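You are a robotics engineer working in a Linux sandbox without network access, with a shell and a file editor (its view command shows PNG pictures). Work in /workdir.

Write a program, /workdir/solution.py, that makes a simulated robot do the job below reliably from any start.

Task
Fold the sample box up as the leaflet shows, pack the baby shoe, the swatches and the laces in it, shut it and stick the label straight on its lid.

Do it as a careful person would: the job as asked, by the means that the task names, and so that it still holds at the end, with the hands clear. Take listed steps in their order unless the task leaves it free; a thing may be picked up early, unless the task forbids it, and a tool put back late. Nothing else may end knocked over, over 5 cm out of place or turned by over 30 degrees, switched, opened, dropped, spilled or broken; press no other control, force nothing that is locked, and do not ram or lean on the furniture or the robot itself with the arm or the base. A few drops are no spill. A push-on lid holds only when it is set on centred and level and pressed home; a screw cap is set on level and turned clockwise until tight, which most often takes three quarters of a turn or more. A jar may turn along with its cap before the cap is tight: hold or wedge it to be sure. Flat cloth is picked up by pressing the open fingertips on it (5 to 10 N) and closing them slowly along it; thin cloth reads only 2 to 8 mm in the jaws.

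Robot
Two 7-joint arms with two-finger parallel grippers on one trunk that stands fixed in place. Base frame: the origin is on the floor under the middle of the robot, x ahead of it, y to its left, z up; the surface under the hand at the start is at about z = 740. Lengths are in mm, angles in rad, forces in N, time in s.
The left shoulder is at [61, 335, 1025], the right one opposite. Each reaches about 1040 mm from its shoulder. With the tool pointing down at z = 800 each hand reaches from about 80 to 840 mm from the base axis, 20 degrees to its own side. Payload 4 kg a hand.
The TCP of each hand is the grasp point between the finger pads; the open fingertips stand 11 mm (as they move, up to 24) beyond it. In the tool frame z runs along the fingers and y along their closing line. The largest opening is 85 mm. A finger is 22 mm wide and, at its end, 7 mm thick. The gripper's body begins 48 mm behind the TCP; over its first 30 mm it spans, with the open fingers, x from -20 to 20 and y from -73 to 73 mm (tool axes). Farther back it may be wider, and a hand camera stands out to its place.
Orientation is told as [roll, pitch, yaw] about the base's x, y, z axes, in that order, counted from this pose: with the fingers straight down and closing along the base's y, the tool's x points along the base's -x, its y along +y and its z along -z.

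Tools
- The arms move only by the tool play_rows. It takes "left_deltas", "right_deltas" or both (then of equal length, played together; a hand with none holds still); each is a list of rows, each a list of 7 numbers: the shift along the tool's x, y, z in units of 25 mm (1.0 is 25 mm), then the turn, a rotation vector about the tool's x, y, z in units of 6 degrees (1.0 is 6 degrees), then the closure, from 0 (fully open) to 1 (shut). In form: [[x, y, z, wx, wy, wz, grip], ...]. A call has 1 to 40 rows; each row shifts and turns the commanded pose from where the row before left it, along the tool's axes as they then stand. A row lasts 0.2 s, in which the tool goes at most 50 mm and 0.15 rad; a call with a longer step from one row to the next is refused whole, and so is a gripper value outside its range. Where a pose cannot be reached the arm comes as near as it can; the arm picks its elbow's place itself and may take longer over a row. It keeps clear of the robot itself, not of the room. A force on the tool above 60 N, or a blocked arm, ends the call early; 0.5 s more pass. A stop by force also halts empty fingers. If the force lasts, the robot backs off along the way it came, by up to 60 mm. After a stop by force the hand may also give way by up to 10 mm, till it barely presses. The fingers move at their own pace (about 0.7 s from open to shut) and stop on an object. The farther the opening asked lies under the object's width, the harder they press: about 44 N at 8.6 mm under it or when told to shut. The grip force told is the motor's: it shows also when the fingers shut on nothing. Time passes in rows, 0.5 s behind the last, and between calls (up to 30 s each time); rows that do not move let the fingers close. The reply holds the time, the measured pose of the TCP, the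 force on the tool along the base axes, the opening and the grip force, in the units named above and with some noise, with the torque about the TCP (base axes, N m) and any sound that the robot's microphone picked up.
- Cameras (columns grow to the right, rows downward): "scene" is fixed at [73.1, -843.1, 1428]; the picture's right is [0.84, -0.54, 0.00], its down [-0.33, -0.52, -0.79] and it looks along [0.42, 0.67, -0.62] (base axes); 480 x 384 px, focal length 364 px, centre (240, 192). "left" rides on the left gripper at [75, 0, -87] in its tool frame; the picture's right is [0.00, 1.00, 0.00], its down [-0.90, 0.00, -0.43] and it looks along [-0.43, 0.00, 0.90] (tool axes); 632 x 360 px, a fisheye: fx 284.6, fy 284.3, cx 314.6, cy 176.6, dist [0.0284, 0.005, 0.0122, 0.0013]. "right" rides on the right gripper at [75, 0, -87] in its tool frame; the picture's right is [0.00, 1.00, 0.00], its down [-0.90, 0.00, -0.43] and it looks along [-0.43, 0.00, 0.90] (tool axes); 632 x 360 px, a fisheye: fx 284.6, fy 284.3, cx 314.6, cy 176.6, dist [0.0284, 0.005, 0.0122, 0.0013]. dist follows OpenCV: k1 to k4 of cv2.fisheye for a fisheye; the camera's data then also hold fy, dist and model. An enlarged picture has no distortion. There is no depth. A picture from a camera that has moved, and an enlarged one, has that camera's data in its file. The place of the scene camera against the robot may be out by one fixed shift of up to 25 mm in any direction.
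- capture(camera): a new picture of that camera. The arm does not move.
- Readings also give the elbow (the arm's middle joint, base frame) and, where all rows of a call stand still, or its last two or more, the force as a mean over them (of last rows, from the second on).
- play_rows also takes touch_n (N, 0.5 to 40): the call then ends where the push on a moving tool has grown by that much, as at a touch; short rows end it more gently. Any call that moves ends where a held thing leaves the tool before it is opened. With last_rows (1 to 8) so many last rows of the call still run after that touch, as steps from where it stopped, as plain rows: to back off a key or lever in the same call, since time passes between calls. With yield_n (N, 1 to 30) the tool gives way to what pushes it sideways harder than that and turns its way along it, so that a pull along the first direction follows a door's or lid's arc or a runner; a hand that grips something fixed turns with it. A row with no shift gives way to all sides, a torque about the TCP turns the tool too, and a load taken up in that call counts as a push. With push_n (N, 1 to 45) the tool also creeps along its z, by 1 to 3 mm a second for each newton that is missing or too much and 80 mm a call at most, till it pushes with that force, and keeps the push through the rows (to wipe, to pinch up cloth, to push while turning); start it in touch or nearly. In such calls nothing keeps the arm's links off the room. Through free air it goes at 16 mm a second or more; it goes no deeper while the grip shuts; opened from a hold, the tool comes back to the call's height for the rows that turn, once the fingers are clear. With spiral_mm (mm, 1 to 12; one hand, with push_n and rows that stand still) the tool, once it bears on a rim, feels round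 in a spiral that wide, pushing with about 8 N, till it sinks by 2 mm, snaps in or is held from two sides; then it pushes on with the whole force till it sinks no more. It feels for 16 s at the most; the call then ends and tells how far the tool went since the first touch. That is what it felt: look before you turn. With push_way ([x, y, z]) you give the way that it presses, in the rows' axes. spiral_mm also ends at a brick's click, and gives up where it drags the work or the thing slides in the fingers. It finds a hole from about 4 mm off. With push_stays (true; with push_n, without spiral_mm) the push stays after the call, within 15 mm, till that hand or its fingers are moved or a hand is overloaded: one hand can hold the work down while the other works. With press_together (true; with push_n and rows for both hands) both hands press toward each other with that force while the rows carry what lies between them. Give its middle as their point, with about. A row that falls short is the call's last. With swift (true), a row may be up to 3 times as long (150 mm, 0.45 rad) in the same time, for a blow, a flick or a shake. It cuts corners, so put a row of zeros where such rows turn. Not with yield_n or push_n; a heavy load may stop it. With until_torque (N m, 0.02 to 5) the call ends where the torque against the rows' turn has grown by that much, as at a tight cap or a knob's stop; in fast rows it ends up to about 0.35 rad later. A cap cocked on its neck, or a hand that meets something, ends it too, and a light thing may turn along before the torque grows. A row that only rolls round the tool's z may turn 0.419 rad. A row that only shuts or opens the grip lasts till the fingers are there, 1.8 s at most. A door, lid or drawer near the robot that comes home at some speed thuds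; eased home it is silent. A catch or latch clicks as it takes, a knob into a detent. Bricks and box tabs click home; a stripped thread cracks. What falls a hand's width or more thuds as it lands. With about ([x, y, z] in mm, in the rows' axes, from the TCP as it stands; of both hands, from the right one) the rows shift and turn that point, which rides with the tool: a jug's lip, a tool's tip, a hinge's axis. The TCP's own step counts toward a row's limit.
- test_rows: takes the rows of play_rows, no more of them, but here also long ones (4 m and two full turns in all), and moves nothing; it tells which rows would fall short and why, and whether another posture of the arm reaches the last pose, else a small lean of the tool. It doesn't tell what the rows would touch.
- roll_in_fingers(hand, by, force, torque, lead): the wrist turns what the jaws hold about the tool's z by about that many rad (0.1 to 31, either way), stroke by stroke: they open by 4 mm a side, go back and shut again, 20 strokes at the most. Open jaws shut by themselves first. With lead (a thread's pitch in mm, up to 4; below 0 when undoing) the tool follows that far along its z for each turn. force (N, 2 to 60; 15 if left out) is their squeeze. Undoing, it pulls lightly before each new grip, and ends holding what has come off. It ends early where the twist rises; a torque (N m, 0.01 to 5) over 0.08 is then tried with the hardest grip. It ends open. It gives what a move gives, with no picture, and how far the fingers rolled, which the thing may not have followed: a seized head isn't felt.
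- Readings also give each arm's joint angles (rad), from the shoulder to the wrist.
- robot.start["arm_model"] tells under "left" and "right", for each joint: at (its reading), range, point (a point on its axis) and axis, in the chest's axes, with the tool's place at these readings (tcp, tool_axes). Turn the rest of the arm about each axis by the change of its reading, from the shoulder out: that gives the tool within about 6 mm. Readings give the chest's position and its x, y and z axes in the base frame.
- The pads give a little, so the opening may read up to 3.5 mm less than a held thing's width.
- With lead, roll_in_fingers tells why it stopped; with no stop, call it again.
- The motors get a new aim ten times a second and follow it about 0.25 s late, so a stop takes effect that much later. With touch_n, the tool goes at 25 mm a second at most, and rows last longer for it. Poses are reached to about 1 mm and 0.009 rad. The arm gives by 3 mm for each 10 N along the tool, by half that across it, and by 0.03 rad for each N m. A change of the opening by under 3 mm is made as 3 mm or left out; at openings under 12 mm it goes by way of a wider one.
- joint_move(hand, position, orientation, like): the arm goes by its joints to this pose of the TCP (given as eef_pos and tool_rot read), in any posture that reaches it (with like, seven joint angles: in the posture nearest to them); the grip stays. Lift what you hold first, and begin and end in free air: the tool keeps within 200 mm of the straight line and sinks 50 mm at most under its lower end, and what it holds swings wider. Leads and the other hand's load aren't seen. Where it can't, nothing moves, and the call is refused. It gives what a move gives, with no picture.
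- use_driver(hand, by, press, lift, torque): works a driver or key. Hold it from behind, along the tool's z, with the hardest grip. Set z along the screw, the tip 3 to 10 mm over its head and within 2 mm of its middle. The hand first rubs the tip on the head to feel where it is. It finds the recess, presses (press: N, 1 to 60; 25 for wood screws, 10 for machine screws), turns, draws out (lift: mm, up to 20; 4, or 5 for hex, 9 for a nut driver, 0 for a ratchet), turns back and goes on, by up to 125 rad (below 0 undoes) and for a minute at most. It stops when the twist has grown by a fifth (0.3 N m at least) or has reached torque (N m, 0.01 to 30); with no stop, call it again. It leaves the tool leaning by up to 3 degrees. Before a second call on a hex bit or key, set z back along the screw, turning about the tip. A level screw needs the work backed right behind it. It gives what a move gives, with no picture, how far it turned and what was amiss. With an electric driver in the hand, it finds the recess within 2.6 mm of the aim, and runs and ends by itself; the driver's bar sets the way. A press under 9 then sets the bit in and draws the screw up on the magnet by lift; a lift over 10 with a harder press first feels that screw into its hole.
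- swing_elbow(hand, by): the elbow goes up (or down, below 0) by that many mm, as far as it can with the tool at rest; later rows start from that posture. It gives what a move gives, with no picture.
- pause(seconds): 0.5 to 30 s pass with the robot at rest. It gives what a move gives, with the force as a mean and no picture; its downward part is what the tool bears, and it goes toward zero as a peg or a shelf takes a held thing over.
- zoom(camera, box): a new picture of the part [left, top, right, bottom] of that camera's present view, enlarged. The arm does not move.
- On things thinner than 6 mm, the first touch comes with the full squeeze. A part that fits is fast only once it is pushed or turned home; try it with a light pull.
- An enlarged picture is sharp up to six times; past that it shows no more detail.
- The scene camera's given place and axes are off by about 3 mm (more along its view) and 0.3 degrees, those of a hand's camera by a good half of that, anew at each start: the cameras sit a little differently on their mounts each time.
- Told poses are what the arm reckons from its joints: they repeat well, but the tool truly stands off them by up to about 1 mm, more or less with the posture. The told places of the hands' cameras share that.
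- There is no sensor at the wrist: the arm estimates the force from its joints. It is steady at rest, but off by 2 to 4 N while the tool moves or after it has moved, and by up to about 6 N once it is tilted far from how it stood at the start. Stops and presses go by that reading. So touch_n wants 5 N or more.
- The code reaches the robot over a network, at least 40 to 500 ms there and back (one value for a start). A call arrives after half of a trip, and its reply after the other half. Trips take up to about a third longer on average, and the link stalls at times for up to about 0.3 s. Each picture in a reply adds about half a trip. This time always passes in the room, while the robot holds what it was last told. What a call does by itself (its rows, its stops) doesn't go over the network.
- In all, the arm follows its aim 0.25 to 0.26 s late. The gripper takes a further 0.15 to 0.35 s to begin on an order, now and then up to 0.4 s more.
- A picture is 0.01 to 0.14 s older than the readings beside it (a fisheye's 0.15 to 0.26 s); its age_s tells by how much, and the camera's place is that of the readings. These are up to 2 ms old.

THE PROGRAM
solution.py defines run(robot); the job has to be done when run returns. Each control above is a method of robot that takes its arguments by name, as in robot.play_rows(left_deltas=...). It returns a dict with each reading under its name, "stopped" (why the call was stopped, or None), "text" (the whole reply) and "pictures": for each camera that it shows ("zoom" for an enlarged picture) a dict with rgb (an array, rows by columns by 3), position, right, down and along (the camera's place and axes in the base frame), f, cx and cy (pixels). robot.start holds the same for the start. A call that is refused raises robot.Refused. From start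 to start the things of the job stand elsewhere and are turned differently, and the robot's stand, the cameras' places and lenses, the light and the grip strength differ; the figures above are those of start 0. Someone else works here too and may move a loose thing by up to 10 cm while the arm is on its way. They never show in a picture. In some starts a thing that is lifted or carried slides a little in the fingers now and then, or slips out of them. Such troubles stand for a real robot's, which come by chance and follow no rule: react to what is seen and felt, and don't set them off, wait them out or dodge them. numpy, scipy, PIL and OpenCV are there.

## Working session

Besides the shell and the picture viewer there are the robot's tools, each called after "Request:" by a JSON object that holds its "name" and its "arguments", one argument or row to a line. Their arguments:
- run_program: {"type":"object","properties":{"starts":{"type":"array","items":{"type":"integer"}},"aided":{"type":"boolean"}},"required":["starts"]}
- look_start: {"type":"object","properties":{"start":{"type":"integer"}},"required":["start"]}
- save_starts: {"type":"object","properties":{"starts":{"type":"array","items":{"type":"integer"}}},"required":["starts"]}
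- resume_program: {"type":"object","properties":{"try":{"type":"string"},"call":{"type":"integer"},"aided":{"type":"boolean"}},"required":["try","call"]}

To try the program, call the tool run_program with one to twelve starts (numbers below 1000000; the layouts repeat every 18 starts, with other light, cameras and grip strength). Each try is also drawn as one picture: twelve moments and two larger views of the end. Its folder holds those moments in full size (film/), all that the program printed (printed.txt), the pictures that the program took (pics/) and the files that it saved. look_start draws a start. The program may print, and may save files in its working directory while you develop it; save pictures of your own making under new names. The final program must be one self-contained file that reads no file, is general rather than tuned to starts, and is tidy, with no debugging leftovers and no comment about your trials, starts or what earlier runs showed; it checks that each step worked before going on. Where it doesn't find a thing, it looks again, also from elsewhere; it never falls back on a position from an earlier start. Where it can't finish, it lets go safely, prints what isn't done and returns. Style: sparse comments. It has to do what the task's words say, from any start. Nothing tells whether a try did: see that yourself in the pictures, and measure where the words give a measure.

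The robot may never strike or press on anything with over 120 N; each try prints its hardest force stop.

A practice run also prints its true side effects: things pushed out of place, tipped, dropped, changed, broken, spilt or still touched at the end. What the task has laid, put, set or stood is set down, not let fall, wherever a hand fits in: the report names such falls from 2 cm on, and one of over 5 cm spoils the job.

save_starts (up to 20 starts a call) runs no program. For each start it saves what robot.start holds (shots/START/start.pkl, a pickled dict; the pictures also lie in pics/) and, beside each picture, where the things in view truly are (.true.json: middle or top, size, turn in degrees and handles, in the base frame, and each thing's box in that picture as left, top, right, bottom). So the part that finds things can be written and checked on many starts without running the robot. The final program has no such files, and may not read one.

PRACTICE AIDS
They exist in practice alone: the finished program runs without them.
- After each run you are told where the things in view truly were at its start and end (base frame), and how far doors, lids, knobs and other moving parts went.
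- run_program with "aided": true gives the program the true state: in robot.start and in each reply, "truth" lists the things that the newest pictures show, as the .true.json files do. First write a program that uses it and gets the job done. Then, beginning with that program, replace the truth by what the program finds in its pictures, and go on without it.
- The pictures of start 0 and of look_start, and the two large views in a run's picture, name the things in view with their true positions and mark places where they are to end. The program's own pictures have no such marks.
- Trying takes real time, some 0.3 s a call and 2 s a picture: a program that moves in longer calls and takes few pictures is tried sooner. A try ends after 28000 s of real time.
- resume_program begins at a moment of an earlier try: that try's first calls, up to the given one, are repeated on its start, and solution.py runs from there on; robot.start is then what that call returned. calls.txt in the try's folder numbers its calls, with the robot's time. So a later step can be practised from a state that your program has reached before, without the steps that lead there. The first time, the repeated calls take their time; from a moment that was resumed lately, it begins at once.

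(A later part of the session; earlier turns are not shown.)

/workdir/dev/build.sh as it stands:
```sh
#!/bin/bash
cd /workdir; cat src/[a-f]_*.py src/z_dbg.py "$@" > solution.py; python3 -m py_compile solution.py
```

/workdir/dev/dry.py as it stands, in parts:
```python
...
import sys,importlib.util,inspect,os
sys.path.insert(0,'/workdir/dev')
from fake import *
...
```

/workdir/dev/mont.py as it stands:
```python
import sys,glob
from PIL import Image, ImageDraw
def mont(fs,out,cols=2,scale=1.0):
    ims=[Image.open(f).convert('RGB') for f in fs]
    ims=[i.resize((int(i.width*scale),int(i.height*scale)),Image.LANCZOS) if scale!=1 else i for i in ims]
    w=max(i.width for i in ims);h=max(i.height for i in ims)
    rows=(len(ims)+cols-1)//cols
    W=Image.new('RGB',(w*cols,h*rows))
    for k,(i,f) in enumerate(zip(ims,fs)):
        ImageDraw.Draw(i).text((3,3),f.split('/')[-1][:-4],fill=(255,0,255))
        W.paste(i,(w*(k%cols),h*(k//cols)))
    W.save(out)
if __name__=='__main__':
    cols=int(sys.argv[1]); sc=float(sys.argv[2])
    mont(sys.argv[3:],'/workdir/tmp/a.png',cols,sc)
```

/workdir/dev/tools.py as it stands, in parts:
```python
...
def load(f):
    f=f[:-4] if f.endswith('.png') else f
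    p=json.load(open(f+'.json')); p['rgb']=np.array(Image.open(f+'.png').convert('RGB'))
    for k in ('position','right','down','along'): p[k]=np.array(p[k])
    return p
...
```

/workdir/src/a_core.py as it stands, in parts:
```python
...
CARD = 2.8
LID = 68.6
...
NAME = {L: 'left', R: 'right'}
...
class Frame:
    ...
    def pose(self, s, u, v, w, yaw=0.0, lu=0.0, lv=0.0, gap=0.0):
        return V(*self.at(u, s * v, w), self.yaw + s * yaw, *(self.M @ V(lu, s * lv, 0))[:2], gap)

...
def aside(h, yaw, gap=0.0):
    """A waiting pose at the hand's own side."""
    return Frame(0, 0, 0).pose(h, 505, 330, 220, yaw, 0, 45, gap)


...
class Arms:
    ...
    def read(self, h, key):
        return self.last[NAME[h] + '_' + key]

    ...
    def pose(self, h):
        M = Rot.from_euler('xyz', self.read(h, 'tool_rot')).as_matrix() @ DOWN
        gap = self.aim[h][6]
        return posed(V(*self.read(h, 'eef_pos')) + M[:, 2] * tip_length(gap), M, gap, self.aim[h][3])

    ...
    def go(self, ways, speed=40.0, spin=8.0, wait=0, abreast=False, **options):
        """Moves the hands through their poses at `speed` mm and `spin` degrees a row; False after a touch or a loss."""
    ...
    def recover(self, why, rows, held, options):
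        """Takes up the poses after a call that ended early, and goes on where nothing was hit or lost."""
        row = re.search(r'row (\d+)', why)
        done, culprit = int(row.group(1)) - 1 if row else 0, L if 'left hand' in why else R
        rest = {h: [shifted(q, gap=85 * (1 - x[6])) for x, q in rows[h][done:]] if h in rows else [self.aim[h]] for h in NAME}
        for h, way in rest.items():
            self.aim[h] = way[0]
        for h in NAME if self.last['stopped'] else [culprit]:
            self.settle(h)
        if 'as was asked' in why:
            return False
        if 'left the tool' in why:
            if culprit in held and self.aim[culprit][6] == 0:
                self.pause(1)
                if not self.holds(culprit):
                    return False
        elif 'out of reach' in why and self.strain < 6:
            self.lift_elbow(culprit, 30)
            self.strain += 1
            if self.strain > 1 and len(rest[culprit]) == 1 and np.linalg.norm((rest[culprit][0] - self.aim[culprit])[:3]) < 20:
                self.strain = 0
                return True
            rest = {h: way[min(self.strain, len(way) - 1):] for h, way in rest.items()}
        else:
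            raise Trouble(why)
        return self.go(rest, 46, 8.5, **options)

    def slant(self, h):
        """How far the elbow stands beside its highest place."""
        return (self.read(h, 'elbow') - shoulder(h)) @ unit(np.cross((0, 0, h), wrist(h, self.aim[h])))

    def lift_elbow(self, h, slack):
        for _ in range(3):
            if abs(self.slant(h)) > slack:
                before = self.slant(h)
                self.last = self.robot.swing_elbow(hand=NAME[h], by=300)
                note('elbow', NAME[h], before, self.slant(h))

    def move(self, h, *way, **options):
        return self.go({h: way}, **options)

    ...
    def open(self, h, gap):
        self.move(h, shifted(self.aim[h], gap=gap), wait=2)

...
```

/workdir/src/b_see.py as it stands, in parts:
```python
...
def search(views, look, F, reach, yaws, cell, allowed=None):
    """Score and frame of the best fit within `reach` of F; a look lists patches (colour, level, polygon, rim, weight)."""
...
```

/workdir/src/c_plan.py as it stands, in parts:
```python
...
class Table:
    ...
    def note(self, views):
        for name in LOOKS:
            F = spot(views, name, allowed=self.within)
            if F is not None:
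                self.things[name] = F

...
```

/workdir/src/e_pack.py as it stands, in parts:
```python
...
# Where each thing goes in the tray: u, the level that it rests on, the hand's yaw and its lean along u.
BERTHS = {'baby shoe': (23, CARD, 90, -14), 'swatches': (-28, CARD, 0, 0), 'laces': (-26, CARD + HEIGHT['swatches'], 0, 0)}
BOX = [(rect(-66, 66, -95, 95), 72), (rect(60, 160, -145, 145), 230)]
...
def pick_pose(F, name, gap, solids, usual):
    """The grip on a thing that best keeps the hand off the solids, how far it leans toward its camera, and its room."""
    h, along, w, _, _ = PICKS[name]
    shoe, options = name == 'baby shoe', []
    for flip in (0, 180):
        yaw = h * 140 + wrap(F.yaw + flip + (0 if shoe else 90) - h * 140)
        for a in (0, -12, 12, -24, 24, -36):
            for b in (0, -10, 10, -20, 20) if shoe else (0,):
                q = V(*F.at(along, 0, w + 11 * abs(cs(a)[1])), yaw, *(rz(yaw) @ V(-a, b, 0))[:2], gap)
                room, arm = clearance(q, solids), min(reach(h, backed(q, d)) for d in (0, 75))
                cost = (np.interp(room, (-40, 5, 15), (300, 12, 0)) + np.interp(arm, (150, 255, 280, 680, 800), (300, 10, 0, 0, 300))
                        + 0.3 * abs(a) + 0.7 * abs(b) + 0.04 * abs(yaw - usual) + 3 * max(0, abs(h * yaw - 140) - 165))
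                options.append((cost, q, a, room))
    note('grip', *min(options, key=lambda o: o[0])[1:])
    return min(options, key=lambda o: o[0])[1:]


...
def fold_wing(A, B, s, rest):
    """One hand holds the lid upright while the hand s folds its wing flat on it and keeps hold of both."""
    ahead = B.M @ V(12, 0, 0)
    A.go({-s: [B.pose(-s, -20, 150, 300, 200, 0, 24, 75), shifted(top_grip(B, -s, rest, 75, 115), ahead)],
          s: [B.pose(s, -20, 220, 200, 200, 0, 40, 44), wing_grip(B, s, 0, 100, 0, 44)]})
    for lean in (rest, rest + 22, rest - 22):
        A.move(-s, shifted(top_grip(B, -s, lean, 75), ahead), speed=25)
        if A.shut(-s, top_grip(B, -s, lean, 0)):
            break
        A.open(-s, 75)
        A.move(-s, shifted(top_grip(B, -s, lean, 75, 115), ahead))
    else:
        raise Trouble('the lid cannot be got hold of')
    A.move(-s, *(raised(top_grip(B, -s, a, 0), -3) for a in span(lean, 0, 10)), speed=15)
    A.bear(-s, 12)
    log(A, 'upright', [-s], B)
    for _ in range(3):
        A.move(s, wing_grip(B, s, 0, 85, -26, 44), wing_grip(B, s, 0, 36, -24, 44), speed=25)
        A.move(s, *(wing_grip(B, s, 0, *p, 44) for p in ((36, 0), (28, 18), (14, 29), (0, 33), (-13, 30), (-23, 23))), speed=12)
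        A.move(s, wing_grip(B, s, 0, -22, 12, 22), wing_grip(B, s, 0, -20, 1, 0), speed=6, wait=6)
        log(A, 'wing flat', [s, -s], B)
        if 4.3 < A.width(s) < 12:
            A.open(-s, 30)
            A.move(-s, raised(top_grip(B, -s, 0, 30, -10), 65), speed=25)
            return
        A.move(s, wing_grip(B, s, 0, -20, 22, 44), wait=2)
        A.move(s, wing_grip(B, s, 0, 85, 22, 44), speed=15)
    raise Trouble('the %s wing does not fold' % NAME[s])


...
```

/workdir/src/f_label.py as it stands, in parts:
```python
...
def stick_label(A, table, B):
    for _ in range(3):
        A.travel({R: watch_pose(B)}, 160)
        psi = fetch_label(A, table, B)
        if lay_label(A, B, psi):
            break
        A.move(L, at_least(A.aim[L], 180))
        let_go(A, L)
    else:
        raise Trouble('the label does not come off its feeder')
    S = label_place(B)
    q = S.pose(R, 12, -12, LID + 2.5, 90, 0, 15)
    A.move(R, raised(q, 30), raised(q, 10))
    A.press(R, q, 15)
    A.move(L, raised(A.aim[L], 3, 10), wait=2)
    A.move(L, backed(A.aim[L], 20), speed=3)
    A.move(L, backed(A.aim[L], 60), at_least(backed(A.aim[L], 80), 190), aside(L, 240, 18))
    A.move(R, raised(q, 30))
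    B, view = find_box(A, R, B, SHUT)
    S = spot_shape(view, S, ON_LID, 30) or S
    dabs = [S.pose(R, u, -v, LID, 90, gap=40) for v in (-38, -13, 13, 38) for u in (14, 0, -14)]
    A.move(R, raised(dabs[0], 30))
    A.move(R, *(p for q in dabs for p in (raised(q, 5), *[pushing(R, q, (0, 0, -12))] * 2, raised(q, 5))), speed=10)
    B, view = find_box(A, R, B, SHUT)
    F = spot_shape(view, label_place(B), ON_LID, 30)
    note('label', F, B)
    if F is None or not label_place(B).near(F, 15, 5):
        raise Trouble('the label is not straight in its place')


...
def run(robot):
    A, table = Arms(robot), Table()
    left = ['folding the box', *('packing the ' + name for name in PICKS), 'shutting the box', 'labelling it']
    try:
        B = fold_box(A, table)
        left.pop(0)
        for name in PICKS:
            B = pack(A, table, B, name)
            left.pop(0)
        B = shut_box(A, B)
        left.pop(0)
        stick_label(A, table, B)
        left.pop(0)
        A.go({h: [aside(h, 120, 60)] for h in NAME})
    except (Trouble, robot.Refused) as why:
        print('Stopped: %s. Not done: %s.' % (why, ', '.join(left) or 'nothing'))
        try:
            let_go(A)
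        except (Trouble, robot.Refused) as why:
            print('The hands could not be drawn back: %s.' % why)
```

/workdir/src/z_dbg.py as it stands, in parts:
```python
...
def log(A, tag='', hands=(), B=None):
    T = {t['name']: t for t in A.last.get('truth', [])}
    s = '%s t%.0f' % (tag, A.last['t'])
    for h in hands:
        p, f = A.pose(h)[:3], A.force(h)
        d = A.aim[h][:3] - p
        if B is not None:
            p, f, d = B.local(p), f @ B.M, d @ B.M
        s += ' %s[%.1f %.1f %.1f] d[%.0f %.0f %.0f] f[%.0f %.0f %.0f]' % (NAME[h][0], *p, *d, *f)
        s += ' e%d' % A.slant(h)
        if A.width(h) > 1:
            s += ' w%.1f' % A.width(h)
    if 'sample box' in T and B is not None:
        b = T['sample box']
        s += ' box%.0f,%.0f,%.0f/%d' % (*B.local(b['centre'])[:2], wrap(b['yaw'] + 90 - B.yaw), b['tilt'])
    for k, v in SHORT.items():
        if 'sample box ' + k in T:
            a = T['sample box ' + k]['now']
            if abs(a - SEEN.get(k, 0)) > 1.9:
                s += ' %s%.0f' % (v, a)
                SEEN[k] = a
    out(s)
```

```bash
cd /workdir; cat runs/047*/printed.txt; for n in 9 10 11 13 14 15 16 17 8 3; do echo "== $n"; grep -h "elbow\|out of reach\|^missed\|^set\|^   label\|^laid\|left away\|^lid 66\|ajar\|left the tool\|thud\|in tray" runs/047_start$n/log.txt | grep -v "t1[0-9][0-9] stopped\|t2[0-5][0-9] stopped" | sed 's/the commanded pose.*//; s/d\[[^]]*\] //g' | awk '/in tray/{s=s" "$(NF-2>3?($3=="baby"?5:4):4); next} {print} END{print "areas" s}' | cut -c1-150; done
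```

```text
== 9
set t274 r[24.0 17.2 25.4] f[-1 -2 5] e-59 w32.5 box-1,-0,0/0
missed t298 r[583.7 -207.2 747.5] f[-0 -2 0] e-6
set t332 r[-28.2 0.5 5.7] f[0 -1 2] e21 w66.0 box-1,0,0/0
 !! t359 stopped in row 10 (left hand): the held thing left the tool; 
set t402 l[-25.0 -1.1 23.5] f[0 -0 2] e158 w75.9 box-2,-1,0/0
   elbow left 154.64 70.65 
lid 66 t488 l[-18.1 61.8 104.6] f[8 -0 2] e53 w6.5 r[-58.4 35.9 87.7] f[-3 -1 2] e-62 box8,1,3/0 Lid66
left away t497 l[-20.7 157.6 158.9] f[1 -0 -2] e11 w36.4 r[-27.4 -0.2 113.0] f[1 -1 2] e-46 box5,1,2/0 T103 RT83 LW103
ajar 0.00 t520 box-1,1,0/0
laid t556 l[-42.6 32.1 92.1] f[1 0 -0] e160 box-7,21,4/0
   label (458.3,36.5,2.1) (456.4,58.3,3.5) T(459,37,2)
areas 0 3765 795 760 2038 0 0 936
== 10
   elbow left 148.33 58.51 
 !! t263 stopped in row 5 (left hand): the held thing left the tool; 
 !! t266 stopped in row 3 (left hand): the held thing left the tool; 
   elbow left 170.49 94.98 
set t327 r[23.4 18.6 26.8] f[-2 -2 5] e-113 w32.5 box-1,-1,0/0
set t367 r[-29.4 -0.0 7.2] f[-1 -2 4] e-51 w66.5 box-1,-1,-0/0
   elbow left 117.83 100.89 
   elbow left 113.25 14.91 
set t408 l[-27.3 -0.3 24.3] f[-4 2 5] e114 w75.9 box-2,-0,0/0
lid 66 t494 l[-17.9 61.9 104.8] f[6 1 6] e82 w5.9 r[-58.0 36.8 87.9] f[-4 0 2] e-199 box8,0,3/0 Lid66
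left away t503 l[-19.2 157.4 159.0] f[4 2 2] e60 w36.0 r[-27.6 0.6 113.3] f[0 -1 1] e-170 box6,1,2/0 Lid68 T103 RT87 LW103
   elbow right -191.41 -57.39 
ajar 0.00 t531 box-2,1,-1/0
laid t569 l[-39.3 33.6 93.6] f[1 1 2] e157 box-8,21,3/0
   label (539.3,77.9,-12.2) (540.6,97.3,-10.8) T(540,78,-12)
areas 0 3691 1040 2264 0 955
== 11
   elbow right 110.31 53.01 
 !! t267 stopped in row 5 (left hand): the held thing left the tool; 
set t315 r[22.5 -17.9 29.4] f[-1 -0 7] e47 w33.3 box-2,-2,-0/0
   elbow right 127.62 48.60 
 !! t338 right hand out of reach, approached as far as the arm can: row 13 (row 13: joint 6, 7 at its end (1 is at the shoulder); short by 6.0 mm and 
   elbow right 114.34 113.24 
   elbow right 113.24 113.24 
   elbow right 113.24 113.24 
 !! t342 right hand out of reach, approached as far as the arm can: row 1 (row 1: joint 6, 7 at its end (1 is at the shoulder); short by 22.0 mm and 0
   elbow right 117.97 117.97 
   elbow right 117.97 117.97 
   elbow right 117.97 117.97 
   elbow right 126.91 126.91 
   elbow right 126.91 126.91 
   elbow right 126.91 126.91 
 !! t359 right hand out of reach, approached as far as the arm can: row 4 (row 4: joint 6, 7 at its end (1 is at the shoulder); short by 17.0 mm and 0
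   elbow right 120.03 120.03 
   elbow right 120.03 120.03 
   elbow right 120.03 120.03 
set t370 r[-25.7 -0.1 23.7] f[-1 -0 1] e206 w66.3 box-3,-2,-0/0
   elbow right 197.15 56.45 
set t410 l[-25.3 1.5 24.1] f[0 -0 0] e39 w76.2 box-1,1,-0/0
lid 66 t496 l[-17.2 62.3 103.9] f[3 -2 4] e-58 w6.1 r[-56.9 34.6 87.3] f[-3 1 1] e-24 box8,1,3/0 Lid66
left away t505 l[-18.8 157.2 158.5] f[-2 0 1] e-81 w36.0 r[-27.3 -1.0 113.3] f[1 1 1] e-11 box5,1,2/0 T104 RT85 LW103
ajar 0.00 t530 box-2,0,0/0
laid t568 l[-42.8 32.2 93.9] f[-1 -1 2] e68 box-9,20,4/0
   label (466.0,-95.3,-2.8) (464.5,-76.2,-2.3) T(467,-96,-3)
areas 0 3327 688 1914 0 963
== 13
   elbow right 127.30 38.80 
set t299 r[23.4 18.0 25.2] f[2 1 -0] e-26 w32.5 box0,-1,-0/0
set t335 r[-28.8 -0.8 7.5] f[0 0 4] e62 w66.1 box0,-1,-0/0
set t367 l[-25.7 0.1 22.8] f[0 1 -1] e48 w76.4 box-2,2,0/0
lid 66 t449 l[-17.7 62.5 103.4] f[4 2 3] e-49 w5.9 r[-57.1 35.6 86.0] f[-2 0 -0] e-24 box10,3,5/0 Lid66 T111
left away t457 l[-19.3 156.8 158.5] f[-2 2 2] e-89 w36.1 r[-27.9 0.6 112.1] f[2 0 0] e-11 box8,4,3/0 Lid69 T103 LW103
ajar 0.00 t481 box1,2,0/0
laid t517 l[-43.1 32.6 94.0] f[-1 2 0] e259 box-5,21,4/0
   label (462.9,-104.6,-1.0) (464.5,-84.4,-1.2) T(466,-104,-1)
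 !! t565 left hand out of reach, approached as far as the arm can: row 15 (row 15: joint 6, 7 at its end (1 is at the shoulder); short by 2.0 mm and 0
   elbow left 117.49 117.49 
   elbow left 117.49 117.49 
   elbow left 117.49 117.49 
 !! t569 left hand out of reach, approached as far as the arm can: row 1 (row 1: joint 6, 7 at its end (1 is at the shoulder); short by 4.0 mm and 0.1
   elbow left 117.62 117.62 
   elbow left 117.62 117.62 
   elbow left 117.62 117.62 
areas 0 3719 773 1964 0 904
== 14
   elbow right 126.27 17.57 
set t318 r[21.6 18.7 25.6] f[-2 -2 6] e-53 w33.5 box-2,-1,-0/0
set t356 r[-27.0 1.3 13.3] f[1 -1 2] e85 w66.0 box-2,-1,-0/0
set t394 l[-27.2 -1.0 20.9] f[1 -0 2] e45 w75.9 box-2,0,-0/0
lid 66 t481 l[-18.1 63.4 103.2] f[1 1 4] e0 w6.5 r[-57.7 35.7 87.6] f[-3 -0 3] e-37 box8,4,3/0 Lid66 T115
left away t491 l[-19.5 158.1 157.8] f[-3 -1 1] e-32 w35.9 r[-26.7 -0.4 113.0] f[3 0 2] e-17 box6,4,2/0 T103 LW103
ajar 0.00 t516 box-3,1,0/0
laid t554 l[-40.1 31.7 93.0] f[-1 1 2] e92 box-9,21,4/0
   label (499.8,9.1,-1.2) (495.7,30.3,1.6) T(500,10,-1)
areas 0 3635 690 2098 0 938
== 15
set t310 r[23.3 -17.1 27.9] f[-1 0 8] e19 w32.0 box1,-0,-0/0
set t346 r[-27.7 0.3 6.6] f[1 1 5] e96 w66.3 box-0,-1,0/0
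set t386 l[-24.5 0.9 23.5] f[-1 1 3] e72 w76.5 box-2,-1,0/0
lid 66 t475 l[-17.5 63.4 103.7] f[5 4 3] e41 w6.1 r[-57.4 34.7 87.1] f[-5 1 3] e-24 box8,2,3/0 Lid66
left away t484 l[-20.1 158.1 158.7] f[-0 6 1] e6 w36.0 r[-27.4 -0.8 112.8] f[2 1 2] e-2 box6,3,2/0 Lid68 T103 LW103
ajar 0.00 t509 box0,1,1/0
laid t547 l[-41.7 32.4 93.7] f[1 4 2] e79 box-6,21,4/0
   label (501.0,-8.4,1.3) (501.3,11.3,0.3) T(504,-8,1)
areas 0 3454 931 1977 0 977
== 16
   elbow left 137.18 38.55 
 !! t273 stopped in row 4 (left hand): the held thing left the tool; 
set t342 r[23.8 18.3 26.3] f[-1 1 4] e-37 w31.9 box-0,-1,-0/0
set t383 r[-26.8 0.4 10.7] f[1 0 -2] e42 w66.1 box-0,-1,0/0
   elbow left 129.49 89.80 
set t424 l[-24.6 -0.1 23.6] f[-1 2 7] e112 w76.0 box-1,-0,-0/0
lid 66 t517 l[-17.4 61.8 103.7] f[9 0 5] e146 w6.1 r[-57.7 36.1 86.9] f[-3 2 -1] e-69 box7,1,2/0 Lid66
left away t527 l[-19.6 157.3 158.4] f[1 0 -1] e88 w36.1 r[-26.6 -0.5 113.1] f[0 0 1] e-48 box4,2,1/0 T104 LW103
ajar 0.00 t554 box-1,1,0/0
laid t599 l[-41.6 31.6 94.6] f[1 -0 0] e94 box-7,20,4/0
   label (413.9,81.2,2.9) (412.0,100.9,2.8) T(415,81,3)
areas 0 3741 1084 2249 0 921
== 17
 !! t272 stopped in row 5 (left hand): the held thing left the tool; 
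 !! t274 stopped in row 1 (left hand): the held thing left the tool; 
set t344 r[24.2 -18.2 25.4] f[-2 0 4] e-38 w34.1 box-1,-2,0/0
set t386 r[-28.9 -0.7 6.7] f[-1 -3 4] e38 w66.0 box-1,-1,0/0
set t428 l[-26.5 -0.7 22.9] f[0 1 1] e22 w76.0 box-1,1,0/0
lid 66 t523 l[-17.2 62.6 104.3] f[8 -0 1] e-69 w6.0 r[-57.1 35.4 88.3] f[-4 -0 3] e-22 box8,0,2/0 Lid66
left away t532 l[-19.6 157.3 159.4] f[2 -0 0] e-87 w36.4 r[-27.5 0.1 113.4] f[-2 -0 1] e-1 box4,0,1/0 T104 LW103
ajar 0.00 t560 box-1,1,0/0
   elbow left -114.03 -24.22 
laid t603 l[-41.9 31.7 93.7] f[1 -0 -1] e142 box-7,20,4/0
   label (405.6,-79.2,-8.1) (406.4,-59.6,-8.1) T(406,-80,-8)
areas 0 3299 1121 2418 0 927
== 8
 !! t271 stopped in row 5 (left hand): the held thing left the tool; 
   elbow right 132.72 32.01 
set t339 r[21.3 -17.7 37.2] f[1 2 2] e-47 w30.4 box0,1,0/0
set t379 r[-27.3 0.2 6.9] f[1 2 2] e41 w66.3 box-0,0,0/0
set t417 l[-24.1 0.8 24.1] f[1 -1 4] e23 w76.0 box-2,0,0/0
lid 66 t508 l[-18.2 63.2 104.8] f[12 -1 6] e-79 w6.5 r[-57.6 35.1 87.5] f[-1 1 1] e-60 box8,6,3/0 Lid65
left away t518 l[-19.4 157.5 159.6] f[8 -3 1] e-91 w36.9 r[-27.2 -0.5 113.3] f[1 -0 1] e-56 box7,6,2/0 Lid68 T103 LW103
ajar 0.00 t544 box-0,1,-0/0
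   elbow left -132.05 -55.69 
laid t586 l[-42.3 32.5 93.6] f[6 -2 2] e115 box-7,21,3/0
   label (505.4,-36.0,2.4) (506.3,-14.5,1.2) T(507,-35,2)
areas 0 3559 843 1931 0 964
== 3
   elbow right 112.28 55.80 
set t278 r[23.0 19.0 30.1] f[-1 2 6] e10 w32.8 box-1,-0,0/0
set t313 r[-27.5 0.2 18.3] f[1 -2 1] e80 w66.1 box-1,-0,0/0
set t346 l[-25.7 -0.6 22.3] f[2 1 3] e78 w76.0 box-1,-1,0/0
lid 66 t425 l[-17.6 61.8 103.9] f[8 -2 4] e42 w6.5 r[-57.4 35.7 88.3] f[-6 -1 3] e25 box9,3,3/0 Lid66
left away t433 l[-19.7 157.0 158.6] f[4 -3 -1] e12 w35.6 r[-25.8 -0.3 112.7] f[1 0 1] e52 box6,4,2/0 T104 LW103
   elbow right 178.96 48.53 
ajar 0.00 t460 box-1,-0,0/0
laid t493 l[-43.4 32.1 95.2] f[3 -3 -2] e140 box-7,19,4/0
   label (393.6,-36.6,-15.4) (399.1,-18.0,-17.7) T(394,-38,-16)
areas 0 3668 859 2132 0 937
```

View /workdir/runs/047_start9/film.png

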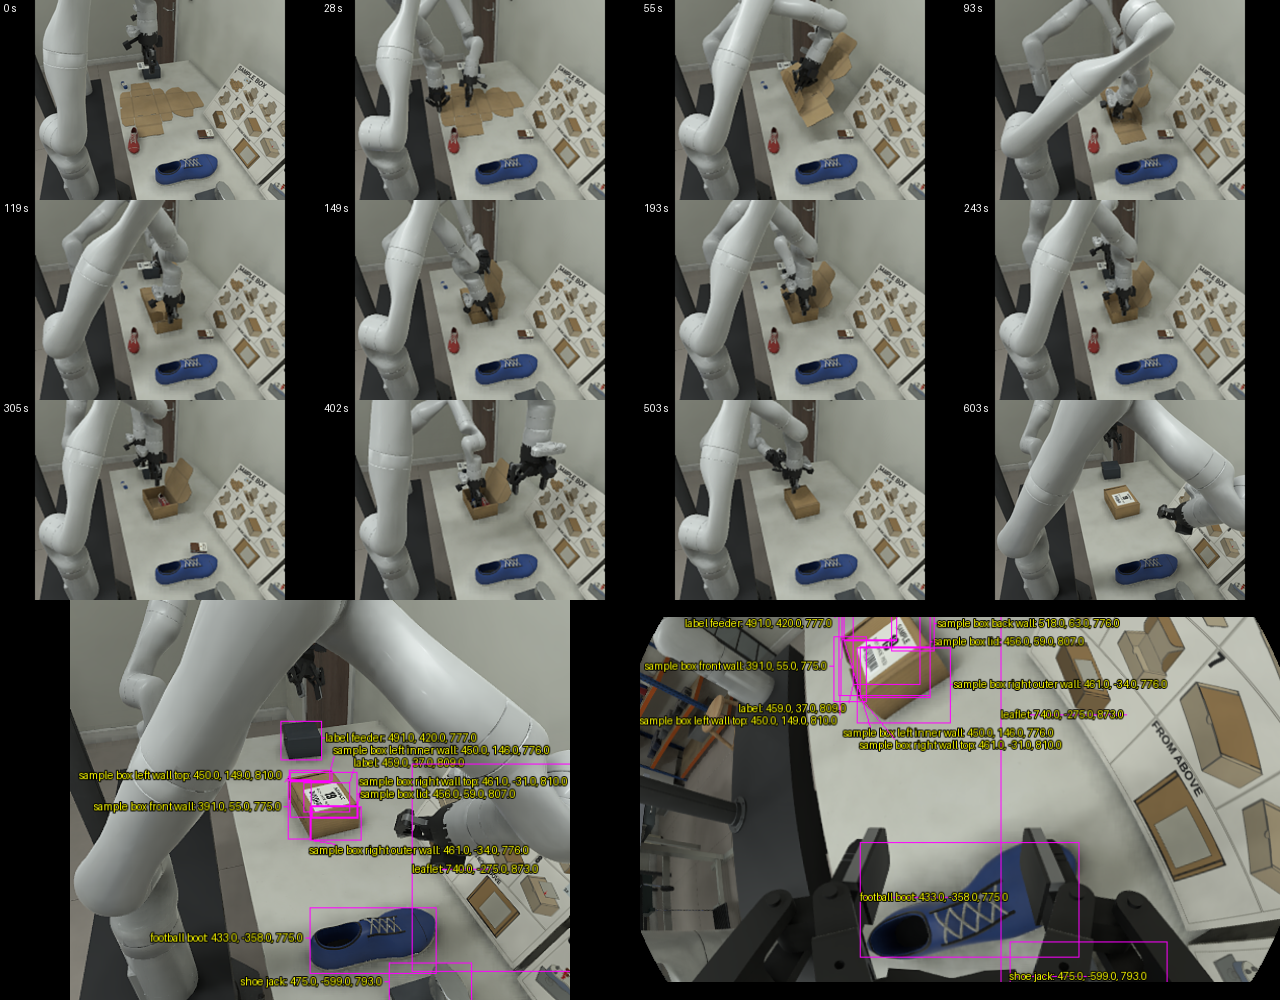

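```bash
cd /workdir; grep -h -B4 -A1 "out of reach" runs/047_start11/log.txt | grep -v elbow | cut -c1-260; python3 - <<'EOF'
import re,pickle,numpy as np
for n in (9,10,11,13,14,15,16,17,8,3):
    L=open('/workdir/runs/047_start%d/log.txt'%n).read().split('\n')
    i=[k for k,l in enumerate(L) if l.startswith('laid')][0]
    f=lambda l:[list(map(float,x.split(','))) for x in re.findall(r'\(([-\d.,]+)\)',l)]
    laid=f(L[i-1])[0]; lab=[l for l in L if l.startswith('   label')][0]; F,B,T=f(lab)
    j=[k for k,l in enumerate(L) if l.startswith('ajar')][0]; B0=f([l for l in L[:j] if 'spot shape' in l][-1])[0]
    psi=[l for l in L if l.startswith('pinch ')][0].split()[1]
    G=f([l for l in L if 'spot label' in l][-1])
    p=[l for l in L if l.startswith('pinch ')][0]
    print(n,psi,'laid-B %.1f'%(laid[2]-B0[2]),'final-B %.1f'%(F[2]-B[2]),'true-B0 %.1f'%(T[2]-B0[2]),'B-B0 %.1f'%(B[2]-B0[2]),'feeder',G, 'dpos',np.round(np.subtract(T[:2],laid[:2]),1))
st=pickle.load(open('/workdir/shots/0/start.pkl','rb')); print(np.degrees(st['arm_model']['right']['range']).round().tolist(), st['arm_model']['right'].keys())
EOF
for n in 3 11 14 8; do ls runs/047_start$n/pics | grep png | tail -16 | tr '\n' ' '; echo; done
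```

```text
   spot shape 0.4 0.81 (459.2,-78.1,-3.0) T(456,-80,-3)
box t331 box-3,-2,-0/0
in tray swatches 688 t331 box-3,-2,-0/0
   grip [517.9, -371.5, 749.5, 24.0, 32.9, 14.6, 85.0] -36 9.14 
 !! t338 right hand out of reach, approached as far as the arm can: row 13 (row 13: joint 6, 7 at its end (1 is at the shoulder); short by 6.0 mm and 0.07 rad)
 !! t342 right hand out of reach, approached as far as the arm can: row 1 (row 1: joint 6, 7 at its end (1 is at the shoulder); short by 22.0 mm and 0.052 rad)
--
   spot swatches 1.01 (517.9,-371.5,-68.0) T(517,-373,-66)
   grip [517.9, -371.5, 749.5, 22.0, 33.4, 13.5, 85.0] -36 7.63 
gripped t357 r[518.6 -371.0 749.2] d[-1 -1 0] f[-1 1 -0] e160 w66.3
 !! t359 right hand out of reach, approached as far as the arm can: row 4 (row 4: joint 6, 7 at its end (1 is at the shoulder); short by 17.0 mm and 0.0 rad)
9 80 laid-B -4.1 final-B -1.4 true-B0 -1.6 B-B0 -0.1 feeder [[454.9, 423.1, -4.0], [454.0, 423.0, -5.0]] dpos [-1.4  1.2]
10 45 laid-B -3.5 final-B -1.4 true-B0 -1.6 B-B0 -0.4 feeder [[657.7, 385.4, -26.0], [657.0, 386.0, -25.0]] dpos [-3.1 -0.4]
11 80 laid-B -3.4 final-B -0.5 true-B0 -0.7 B-B0 0.0 feeder [[417.3, 295.4, 22.0], [417.0, 296.0, 21.0]] dpos [-3.1 -0.1]
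13 80 laid-B -3.4 final-B 0.2 true-B0 0.2 B-B0 0.0 feeder [[483.0, 253.0, -34.0], [482.0, 255.0, -33.0]] dpos [-0.2  0.8]
14 80 laid-B -3.6 final-B -2.8 true-B0 -2.6 B-B0 0.0 feeder [[535.0, 403.8, 10.0], [535.0, 404.0, 10.0]] dpos [-4.3  2.9]
15 80 laid-B -3.3 final-B 1.0 true-B0 0.6 B-B0 -0.1 feeder [[586.0, 327.2, 4.0], [586.0, 327.0, 4.0]] dpos [-0.6  0.3]
16 80 laid-B -2.7 final-B 0.1 true-B0 0.0 B-B0 -0.2 feeder [[643.0, 292.1, -6.0], [643.0, 293.0, -7.0]] dpos [-3.4  0.4]
17 80 laid-B -3.2 final-B 0.0 true-B0 0.0 B-B0 -0.1 feeder [[588.5, 218.8, -16.0], [589.0, 220.0, -16.0]] dpos [-3.6 -0.9]
8 80 laid-B -3.5 final-B 1.2 true-B0 0.8 B-B0 0.0 feeder [[546.6, 301.0, 16.0], [545.0, 301.0, 16.0]] dpos [-1.   1.2]
3 80 laid-B -3.0 final-B 2.3 true-B0 1.4 B-B0 -0.3 feeder [[555.2, 222.5, 22.0], [555.0, 222.0, 23.0]] dpos [-2.7  0.4]
[[-175.0, 175.0], [-126.0, 126.0], [-175.0, 175.0], [2.0, 145.0], [-175.0, 175.0], [-117.0, 117.0], [-175.0, 175.0]] dict_keys(['at', 'range', 'point', 'axis', 'slides', 'tcp', 'tool_axes'])
163_right.png 167_right.png 179_right.png 183_right.png 188_right.png 200_right.png 204_left.png 209_left.png 221_left.png 240_right.png 268_right.png 272_right.png 276_left.png 289_right.png 298_right.png 306_right.png 
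168_right.png 171_right.png 185_right.png 189_right.png 205_right.png 222_right.png 227_left.png 231_left.png 243_left.png 263_right.png 290_right.png 293_right.png 298_left.png 311_right.png 320_right.png 328_right.png 
171_right.png 174_right.png 187_right.png 191_right.png 195_right.png 208_right.png 212_left.png 216_left.png 228_left.png 248_right.png 276_right.png 279_right.png 283_left.png 296_right.png 306_right.png 314_right.png 
168_right.png 171_right.png 183_right.png 188_right.png 192_right.png 204_right.png 209_left.png 213_left.png 225_left.png 244_right.png 271_right.png 274_right.png 280_left.png 293_right.png 302_right.png 310_right.png 
```

```bash
cd /workdir; for n in 9 10 14 3 8; do echo == $n; sed -n '/^laid/,$p' runs/047_start$n/log.txt | cut -c1-120 | grep -v "^box\|elbow"; done; python3 dev/mont.py 3 1 runs/047_start3/pics/200_right.png runs/047_start11/pics/222_right.png runs/047_start14/pics/208_right.png runs/047_start3/pics/289_right.png runs/047_start14/pics/296_right.png runs/047_start14/pics/306_right.png; ls tmp/*.png | tail -3
```

```text
== 9
laid t556 l[-42.6 32.1 92.1] d[1 -0 2] f[1 0 -0] e160 box-7,21,4/0
   spot shape 0.5 0.75 (456.4,58.3,3.6) T(455,59,4)
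   spot shape 0.7 0.81 (458.4,36.2,2.2) T(455,59,4)
   spot shape 0.4 0.71 (456.4,58.3,3.5) T(455,59,4)
   spot shape 0.7 0.81 (458.3,36.5,2.1) T(455,59,4)
   label (458.3,36.5,2.1) (456.4,58.3,3.5) T(459,37,2)
== 10
laid t569 l[-39.3 33.6 93.6] d[1 -1 1] f[1 1 2] e157 box-8,21,3/0
   spot shape 0.4 0.67 (541.2,97.3,-10.6) T(540,99,-11)
   spot shape 0.7 0.79 (539.7,77.9,-12.3) T(540,99,-11)
   spot shape 0.4 0.70 (540.6,97.3,-10.8) T(540,99,-11)
   spot shape 0.7 0.79 (539.3,77.9,-12.2) T(540,99,-11)
   label (539.3,77.9,-12.2) (540.6,97.3,-10.8) T(540,78,-12)
== 14
laid t554 l[-40.1 31.7 93.0] d[-2 0 2] f[-1 1 2] e92 box-9,21,4/0
   spot shape 0.4 0.73 (496.2,30.4,1.5) T(494,31,1)
   spot shape 0.6 0.78 (500.3,9.0,-1.2) T(494,31,1)
   spot shape 0.4 0.72 (495.7,30.3,1.6) T(494,31,1)
   spot shape 0.6 0.79 (499.8,9.1,-1.2) T(494,31,1)
   label (499.8,9.1,-1.2) (495.7,30.3,1.6) T(500,10,-1)
== 3
laid t493 l[-43.4 32.1 95.2] d[2 -0 -1] f[3 -3 -2] e140 box-7,19,4/0
   spot shape 0.5 0.71 (399.6,-17.7,-17.6) T(398,-18,-18)
   spot shape 0.7 0.80 (394.1,-36.3,-15.4) T(398,-18,-18)
   spot shape 0.5 0.74 (399.1,-18.0,-17.7) T(398,-18,-18)
   spot shape 0.7 0.81 (393.6,-36.6,-15.4) T(398,-18,-18)
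   label (393.6,-36.6,-15.4) (399.1,-18.0,-17.7) T(394,-38,-16)
== 8
laid t586 l[-42.3 32.5 93.6] d[0 -0 1] f[6 -2 2] e115 box-7,21,3/0
   spot shape 0.4 0.70 (506.1,-14.5,1.2) T(506,-13,1)
   spot shape 0.8 0.83 (505.0,-36.1,2.3) T(506,-13,1)
   spot shape 0.4 0.68 (506.3,-14.5,1.2) T(506,-13,1)
   spot shape 0.7 0.80 (505.4,-36.0,2.4) T(506,-13,1)
   label (505.4,-36.0,2.4) (506.3,-14.5,1.2) T(507,-35,2)
tmp/leaf.png
tmp/scenes0.png
tmp/scenes1.png
```

View /workdir/tmp/a.png

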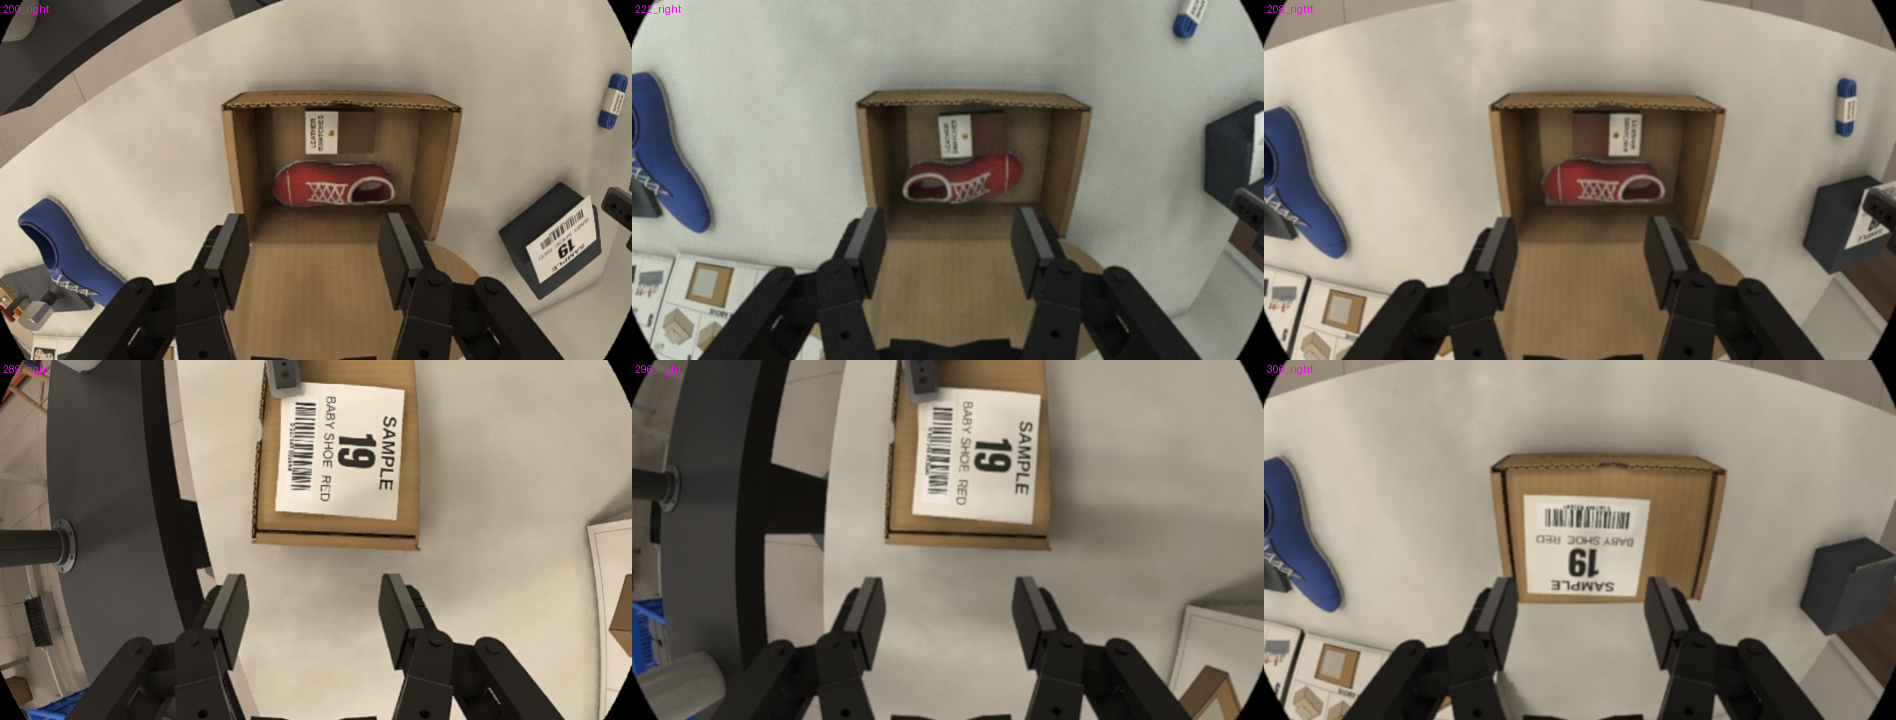

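```bash
cd /workdir; cat > dev/ed.py <<'EOF'
def sub(f, a, b):
    f='/workdir/src/'+f if not f.startswith('dev') else '/workdir/'+f
    s=open(f).read(); assert s.count(a)==1,(f,a,s.count(a)); open(f,'w').write(s.replace(a,b))
def between(f, a, b, new):
    f='/workdir/src/'+f
    s=open(f).read(); i=s.index(a); j=s.index(b,i) if b else len(s); open(f,'w').write(s[:i]+new+s[j:])
A,B,C,D,E,F,Z='a_core.py','b_see.py','c_plan.py','d_fold.py','e_pack.py','f_label.py','z_dbg.py'
EOF
cat > dev/sum.sh <<'EOF'
#!/bin/bash
# usage: sum.sh NNN  -> compact summary of a batch
python3 - "$1" <<'PY'
import sys,glob,re
for d in sorted(glob.glob('/workdir/runs/%s_start*'%sys.argv[1]),key=lambda d:int(d.split('start')[1])):
    n=int(d.split('start')[1]); P=open(d+'/printed.txt').read().strip()
    try: L=open(d+'/log.txt').read().split('\n')
    except OSError: print(n,P); continue
    g=lambda p:[l for l in L if l.strip().startswith(p)]
    f=lambda l:[list(map(float,x.split(','))) for x in re.findall(r'\(([-\d.,]+)\)',l)]
    s='%d(%d)'%(n,n%18)
    for k,want in (('survey',1),('push',3),('pinched',1),('lid t',1),('hem',2),('pressed',2),('outside',2),('gripped',3),('missed',0),('wing flat',2),('tuck',1),('shut',1),('pinch ',1),('laid',1),('elbow',None)):
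        if want is not None and len(g(k))!=want: s+=' %s*%d'%(k,len(g(k)))
    s+=' set'+str([float(re.search(r'\[\S+ \S+ (\S+)\]',l).group(1)) for l in g('set')])
    s+=' clk'+''.join(l.split()[3] for l in g('outside'))+' out'+str([float(l.split()[1]) for l in g('outside')]).replace('0.0','0')
    s+=' ajar'+','.join(l.split()[1] for l in g('ajar'))
    if g('label') and len(f(g('label')[0]))>1:
        F,B=f(g('label')[0])[:2]; i=max(k for k,l in enumerate(L) if l.startswith('laid')); la=f(L[i-1])[0]
        import math; c,sn=math.cos(math.radians(B[2])),math.sin(math.radians(B[2])); dx,dy=F[0]-B[0],F[1]-B[1]
        s+=' label(%.0f,%.0f,%.1f) laid%.1f'%(c*dx+sn*dy,-sn*dx+c*dy,F[2]-B[2],la[2]-B[2])
    ev=[l for l in L if l.startswith(' !!') and 'click' not in l and 'as was asked' not in l]
    k=[i for i,l in enumerate(L) if l.startswith('in tray')]; k=k[0] if k else len(L)
    ev=[l for i,l in enumerate(L) if l in ev and not('left the tool' in l and i<k and any(x.startswith(('down','pressed','loose')) for x in L[max(0,i-3):i]))]
    print(s,P[:200]); 
    for l in ev[:5]: print('     ',re.sub('; the commanded.*|approached as far as the arm can|\(1 is at the shoulder\)','',l)[:150])
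PY
EOF
chmod +x dev/sum.sh; python3 - <<'EOF'
import sys; sys.path.insert(0,'/workdir/dev')
from ed import *
sub(E,"'baby shoe': (23, CARD, 90, -14), 'swatches': (-28, CARD, 0, 0), 'laces': (-26,","'baby shoe': (25, CARD, 90, -14), 'swatches': (-30, CARD, 0, 0), 'laces': (-27,")
sub(E,"3 * max(0, abs(h * yaw - 140) - 165))","3 * max(0, abs(h * yaw - 145) - 155))")
sub(F,"A.go({h: [aside(h, 120, 60)] for h in NAME})","A.move(R, aside(R, 90, 60))")
sub(F,"q = S.pose(R, 12, -12, LID + 2.5, 90, 0, 15)","q = S.pose(R, 22, 22, LID + 2.5, 90, 0, 15)")
between(A,"    def lift_elbow","    def move(",'''    def lift_elbow(self, h, slack):
        before = math.inf
        while slack < abs(self.slant(h)) < before - 10:
            before = abs(self.slant(h))
            self.last = self.robot.swing_elbow(hand=NAME[h], by=300)
            note('elbow', NAME[h], before, self.slant(h))

''')
sub(Z,"""s += ' e%d' % A.slant(h)""","""s += ' e%d j%d,%d,%d' % (A.slant(h), *np.degrees(A.read(h, 'joint angles')[4:]))""")
EOF
dev/build.sh; dev/sum.sh 047
```

```text
3(3) set[30.1, 18.3, 22.3] clk22 out[0, 0] ajar0.00 label(0,-19,2.3) laid-2.7 
8(8) set[37.2, 6.9, 24.1] clk22 out[0, 0] ajar0.00 label(-1,-21,1.2) laid-3.5 
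9(9) gripped*4 missed*1 set[25.4, 5.7, 23.5] clk22 out[0, 0] ajar0.00 label(1,-22,-1.4) laid-4.0 
       !! t359 stopped in row 10 (left hand): the held thing left the tool
10(10) pressed*3 set[26.8, 7.2, 24.3] clk22 out[0, 0] ajar0.00 label(2,-19,-1.4) laid-3.1 
11(11) set[29.4, 23.7, 24.1] clk22 out[0, 0] ajar0.00 label(2,-19,-0.5) laid-3.4 
       !! t338 right hand out of reach, : row 13 (row 13: joint 6, 7 at its end ; short by 6.0 mm and 0.07 rad)
       !! t342 right hand out of reach, : row 1 (row 1: joint 6, 7 at its end ; short by 22.0 mm and 0.052 rad)
       !! t359 right hand out of reach, : row 4 (row 4: joint 6, 7 at its end ; short by 17.0 mm and 0.0 rad)
13(13) pressed*3 set[25.2, 7.5, 22.8] clk22 out[0, 0] ajar0.00 label(-1,-20,0.2) laid-3.4 
       !! t565 left hand out of reach, : row 15 (row 15: joint 6, 7 at its end ; short by 2.0 mm and 0.14 rad)
       !! t569 left hand out of reach, : row 1 (row 1: joint 6, 7 at its end ; short by 4.0 mm and 0.14 rad)
14(14) set[25.6, 13.3, 20.9] clk22 out[0, 0] ajar0.00 label(4,-21,-2.8) laid-3.6 
15(15) set[27.9, 6.6, 23.5] clk22 out[0, 0] ajar0.00 label(-0,-20,1.0) laid-3.2 
16(16) set[26.3, 10.7, 23.6] clk22 out[0, 0] ajar0.00 label(1,-20,0.1) laid-2.5 
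17(17) set[25.4, 6.7, 22.9] clk22 out[0, 01] ajar0.00 label(2,-20,0.0) laid-3.1 <stdin>:22: SyntaxWarning: invalid escape sequence '\('
```

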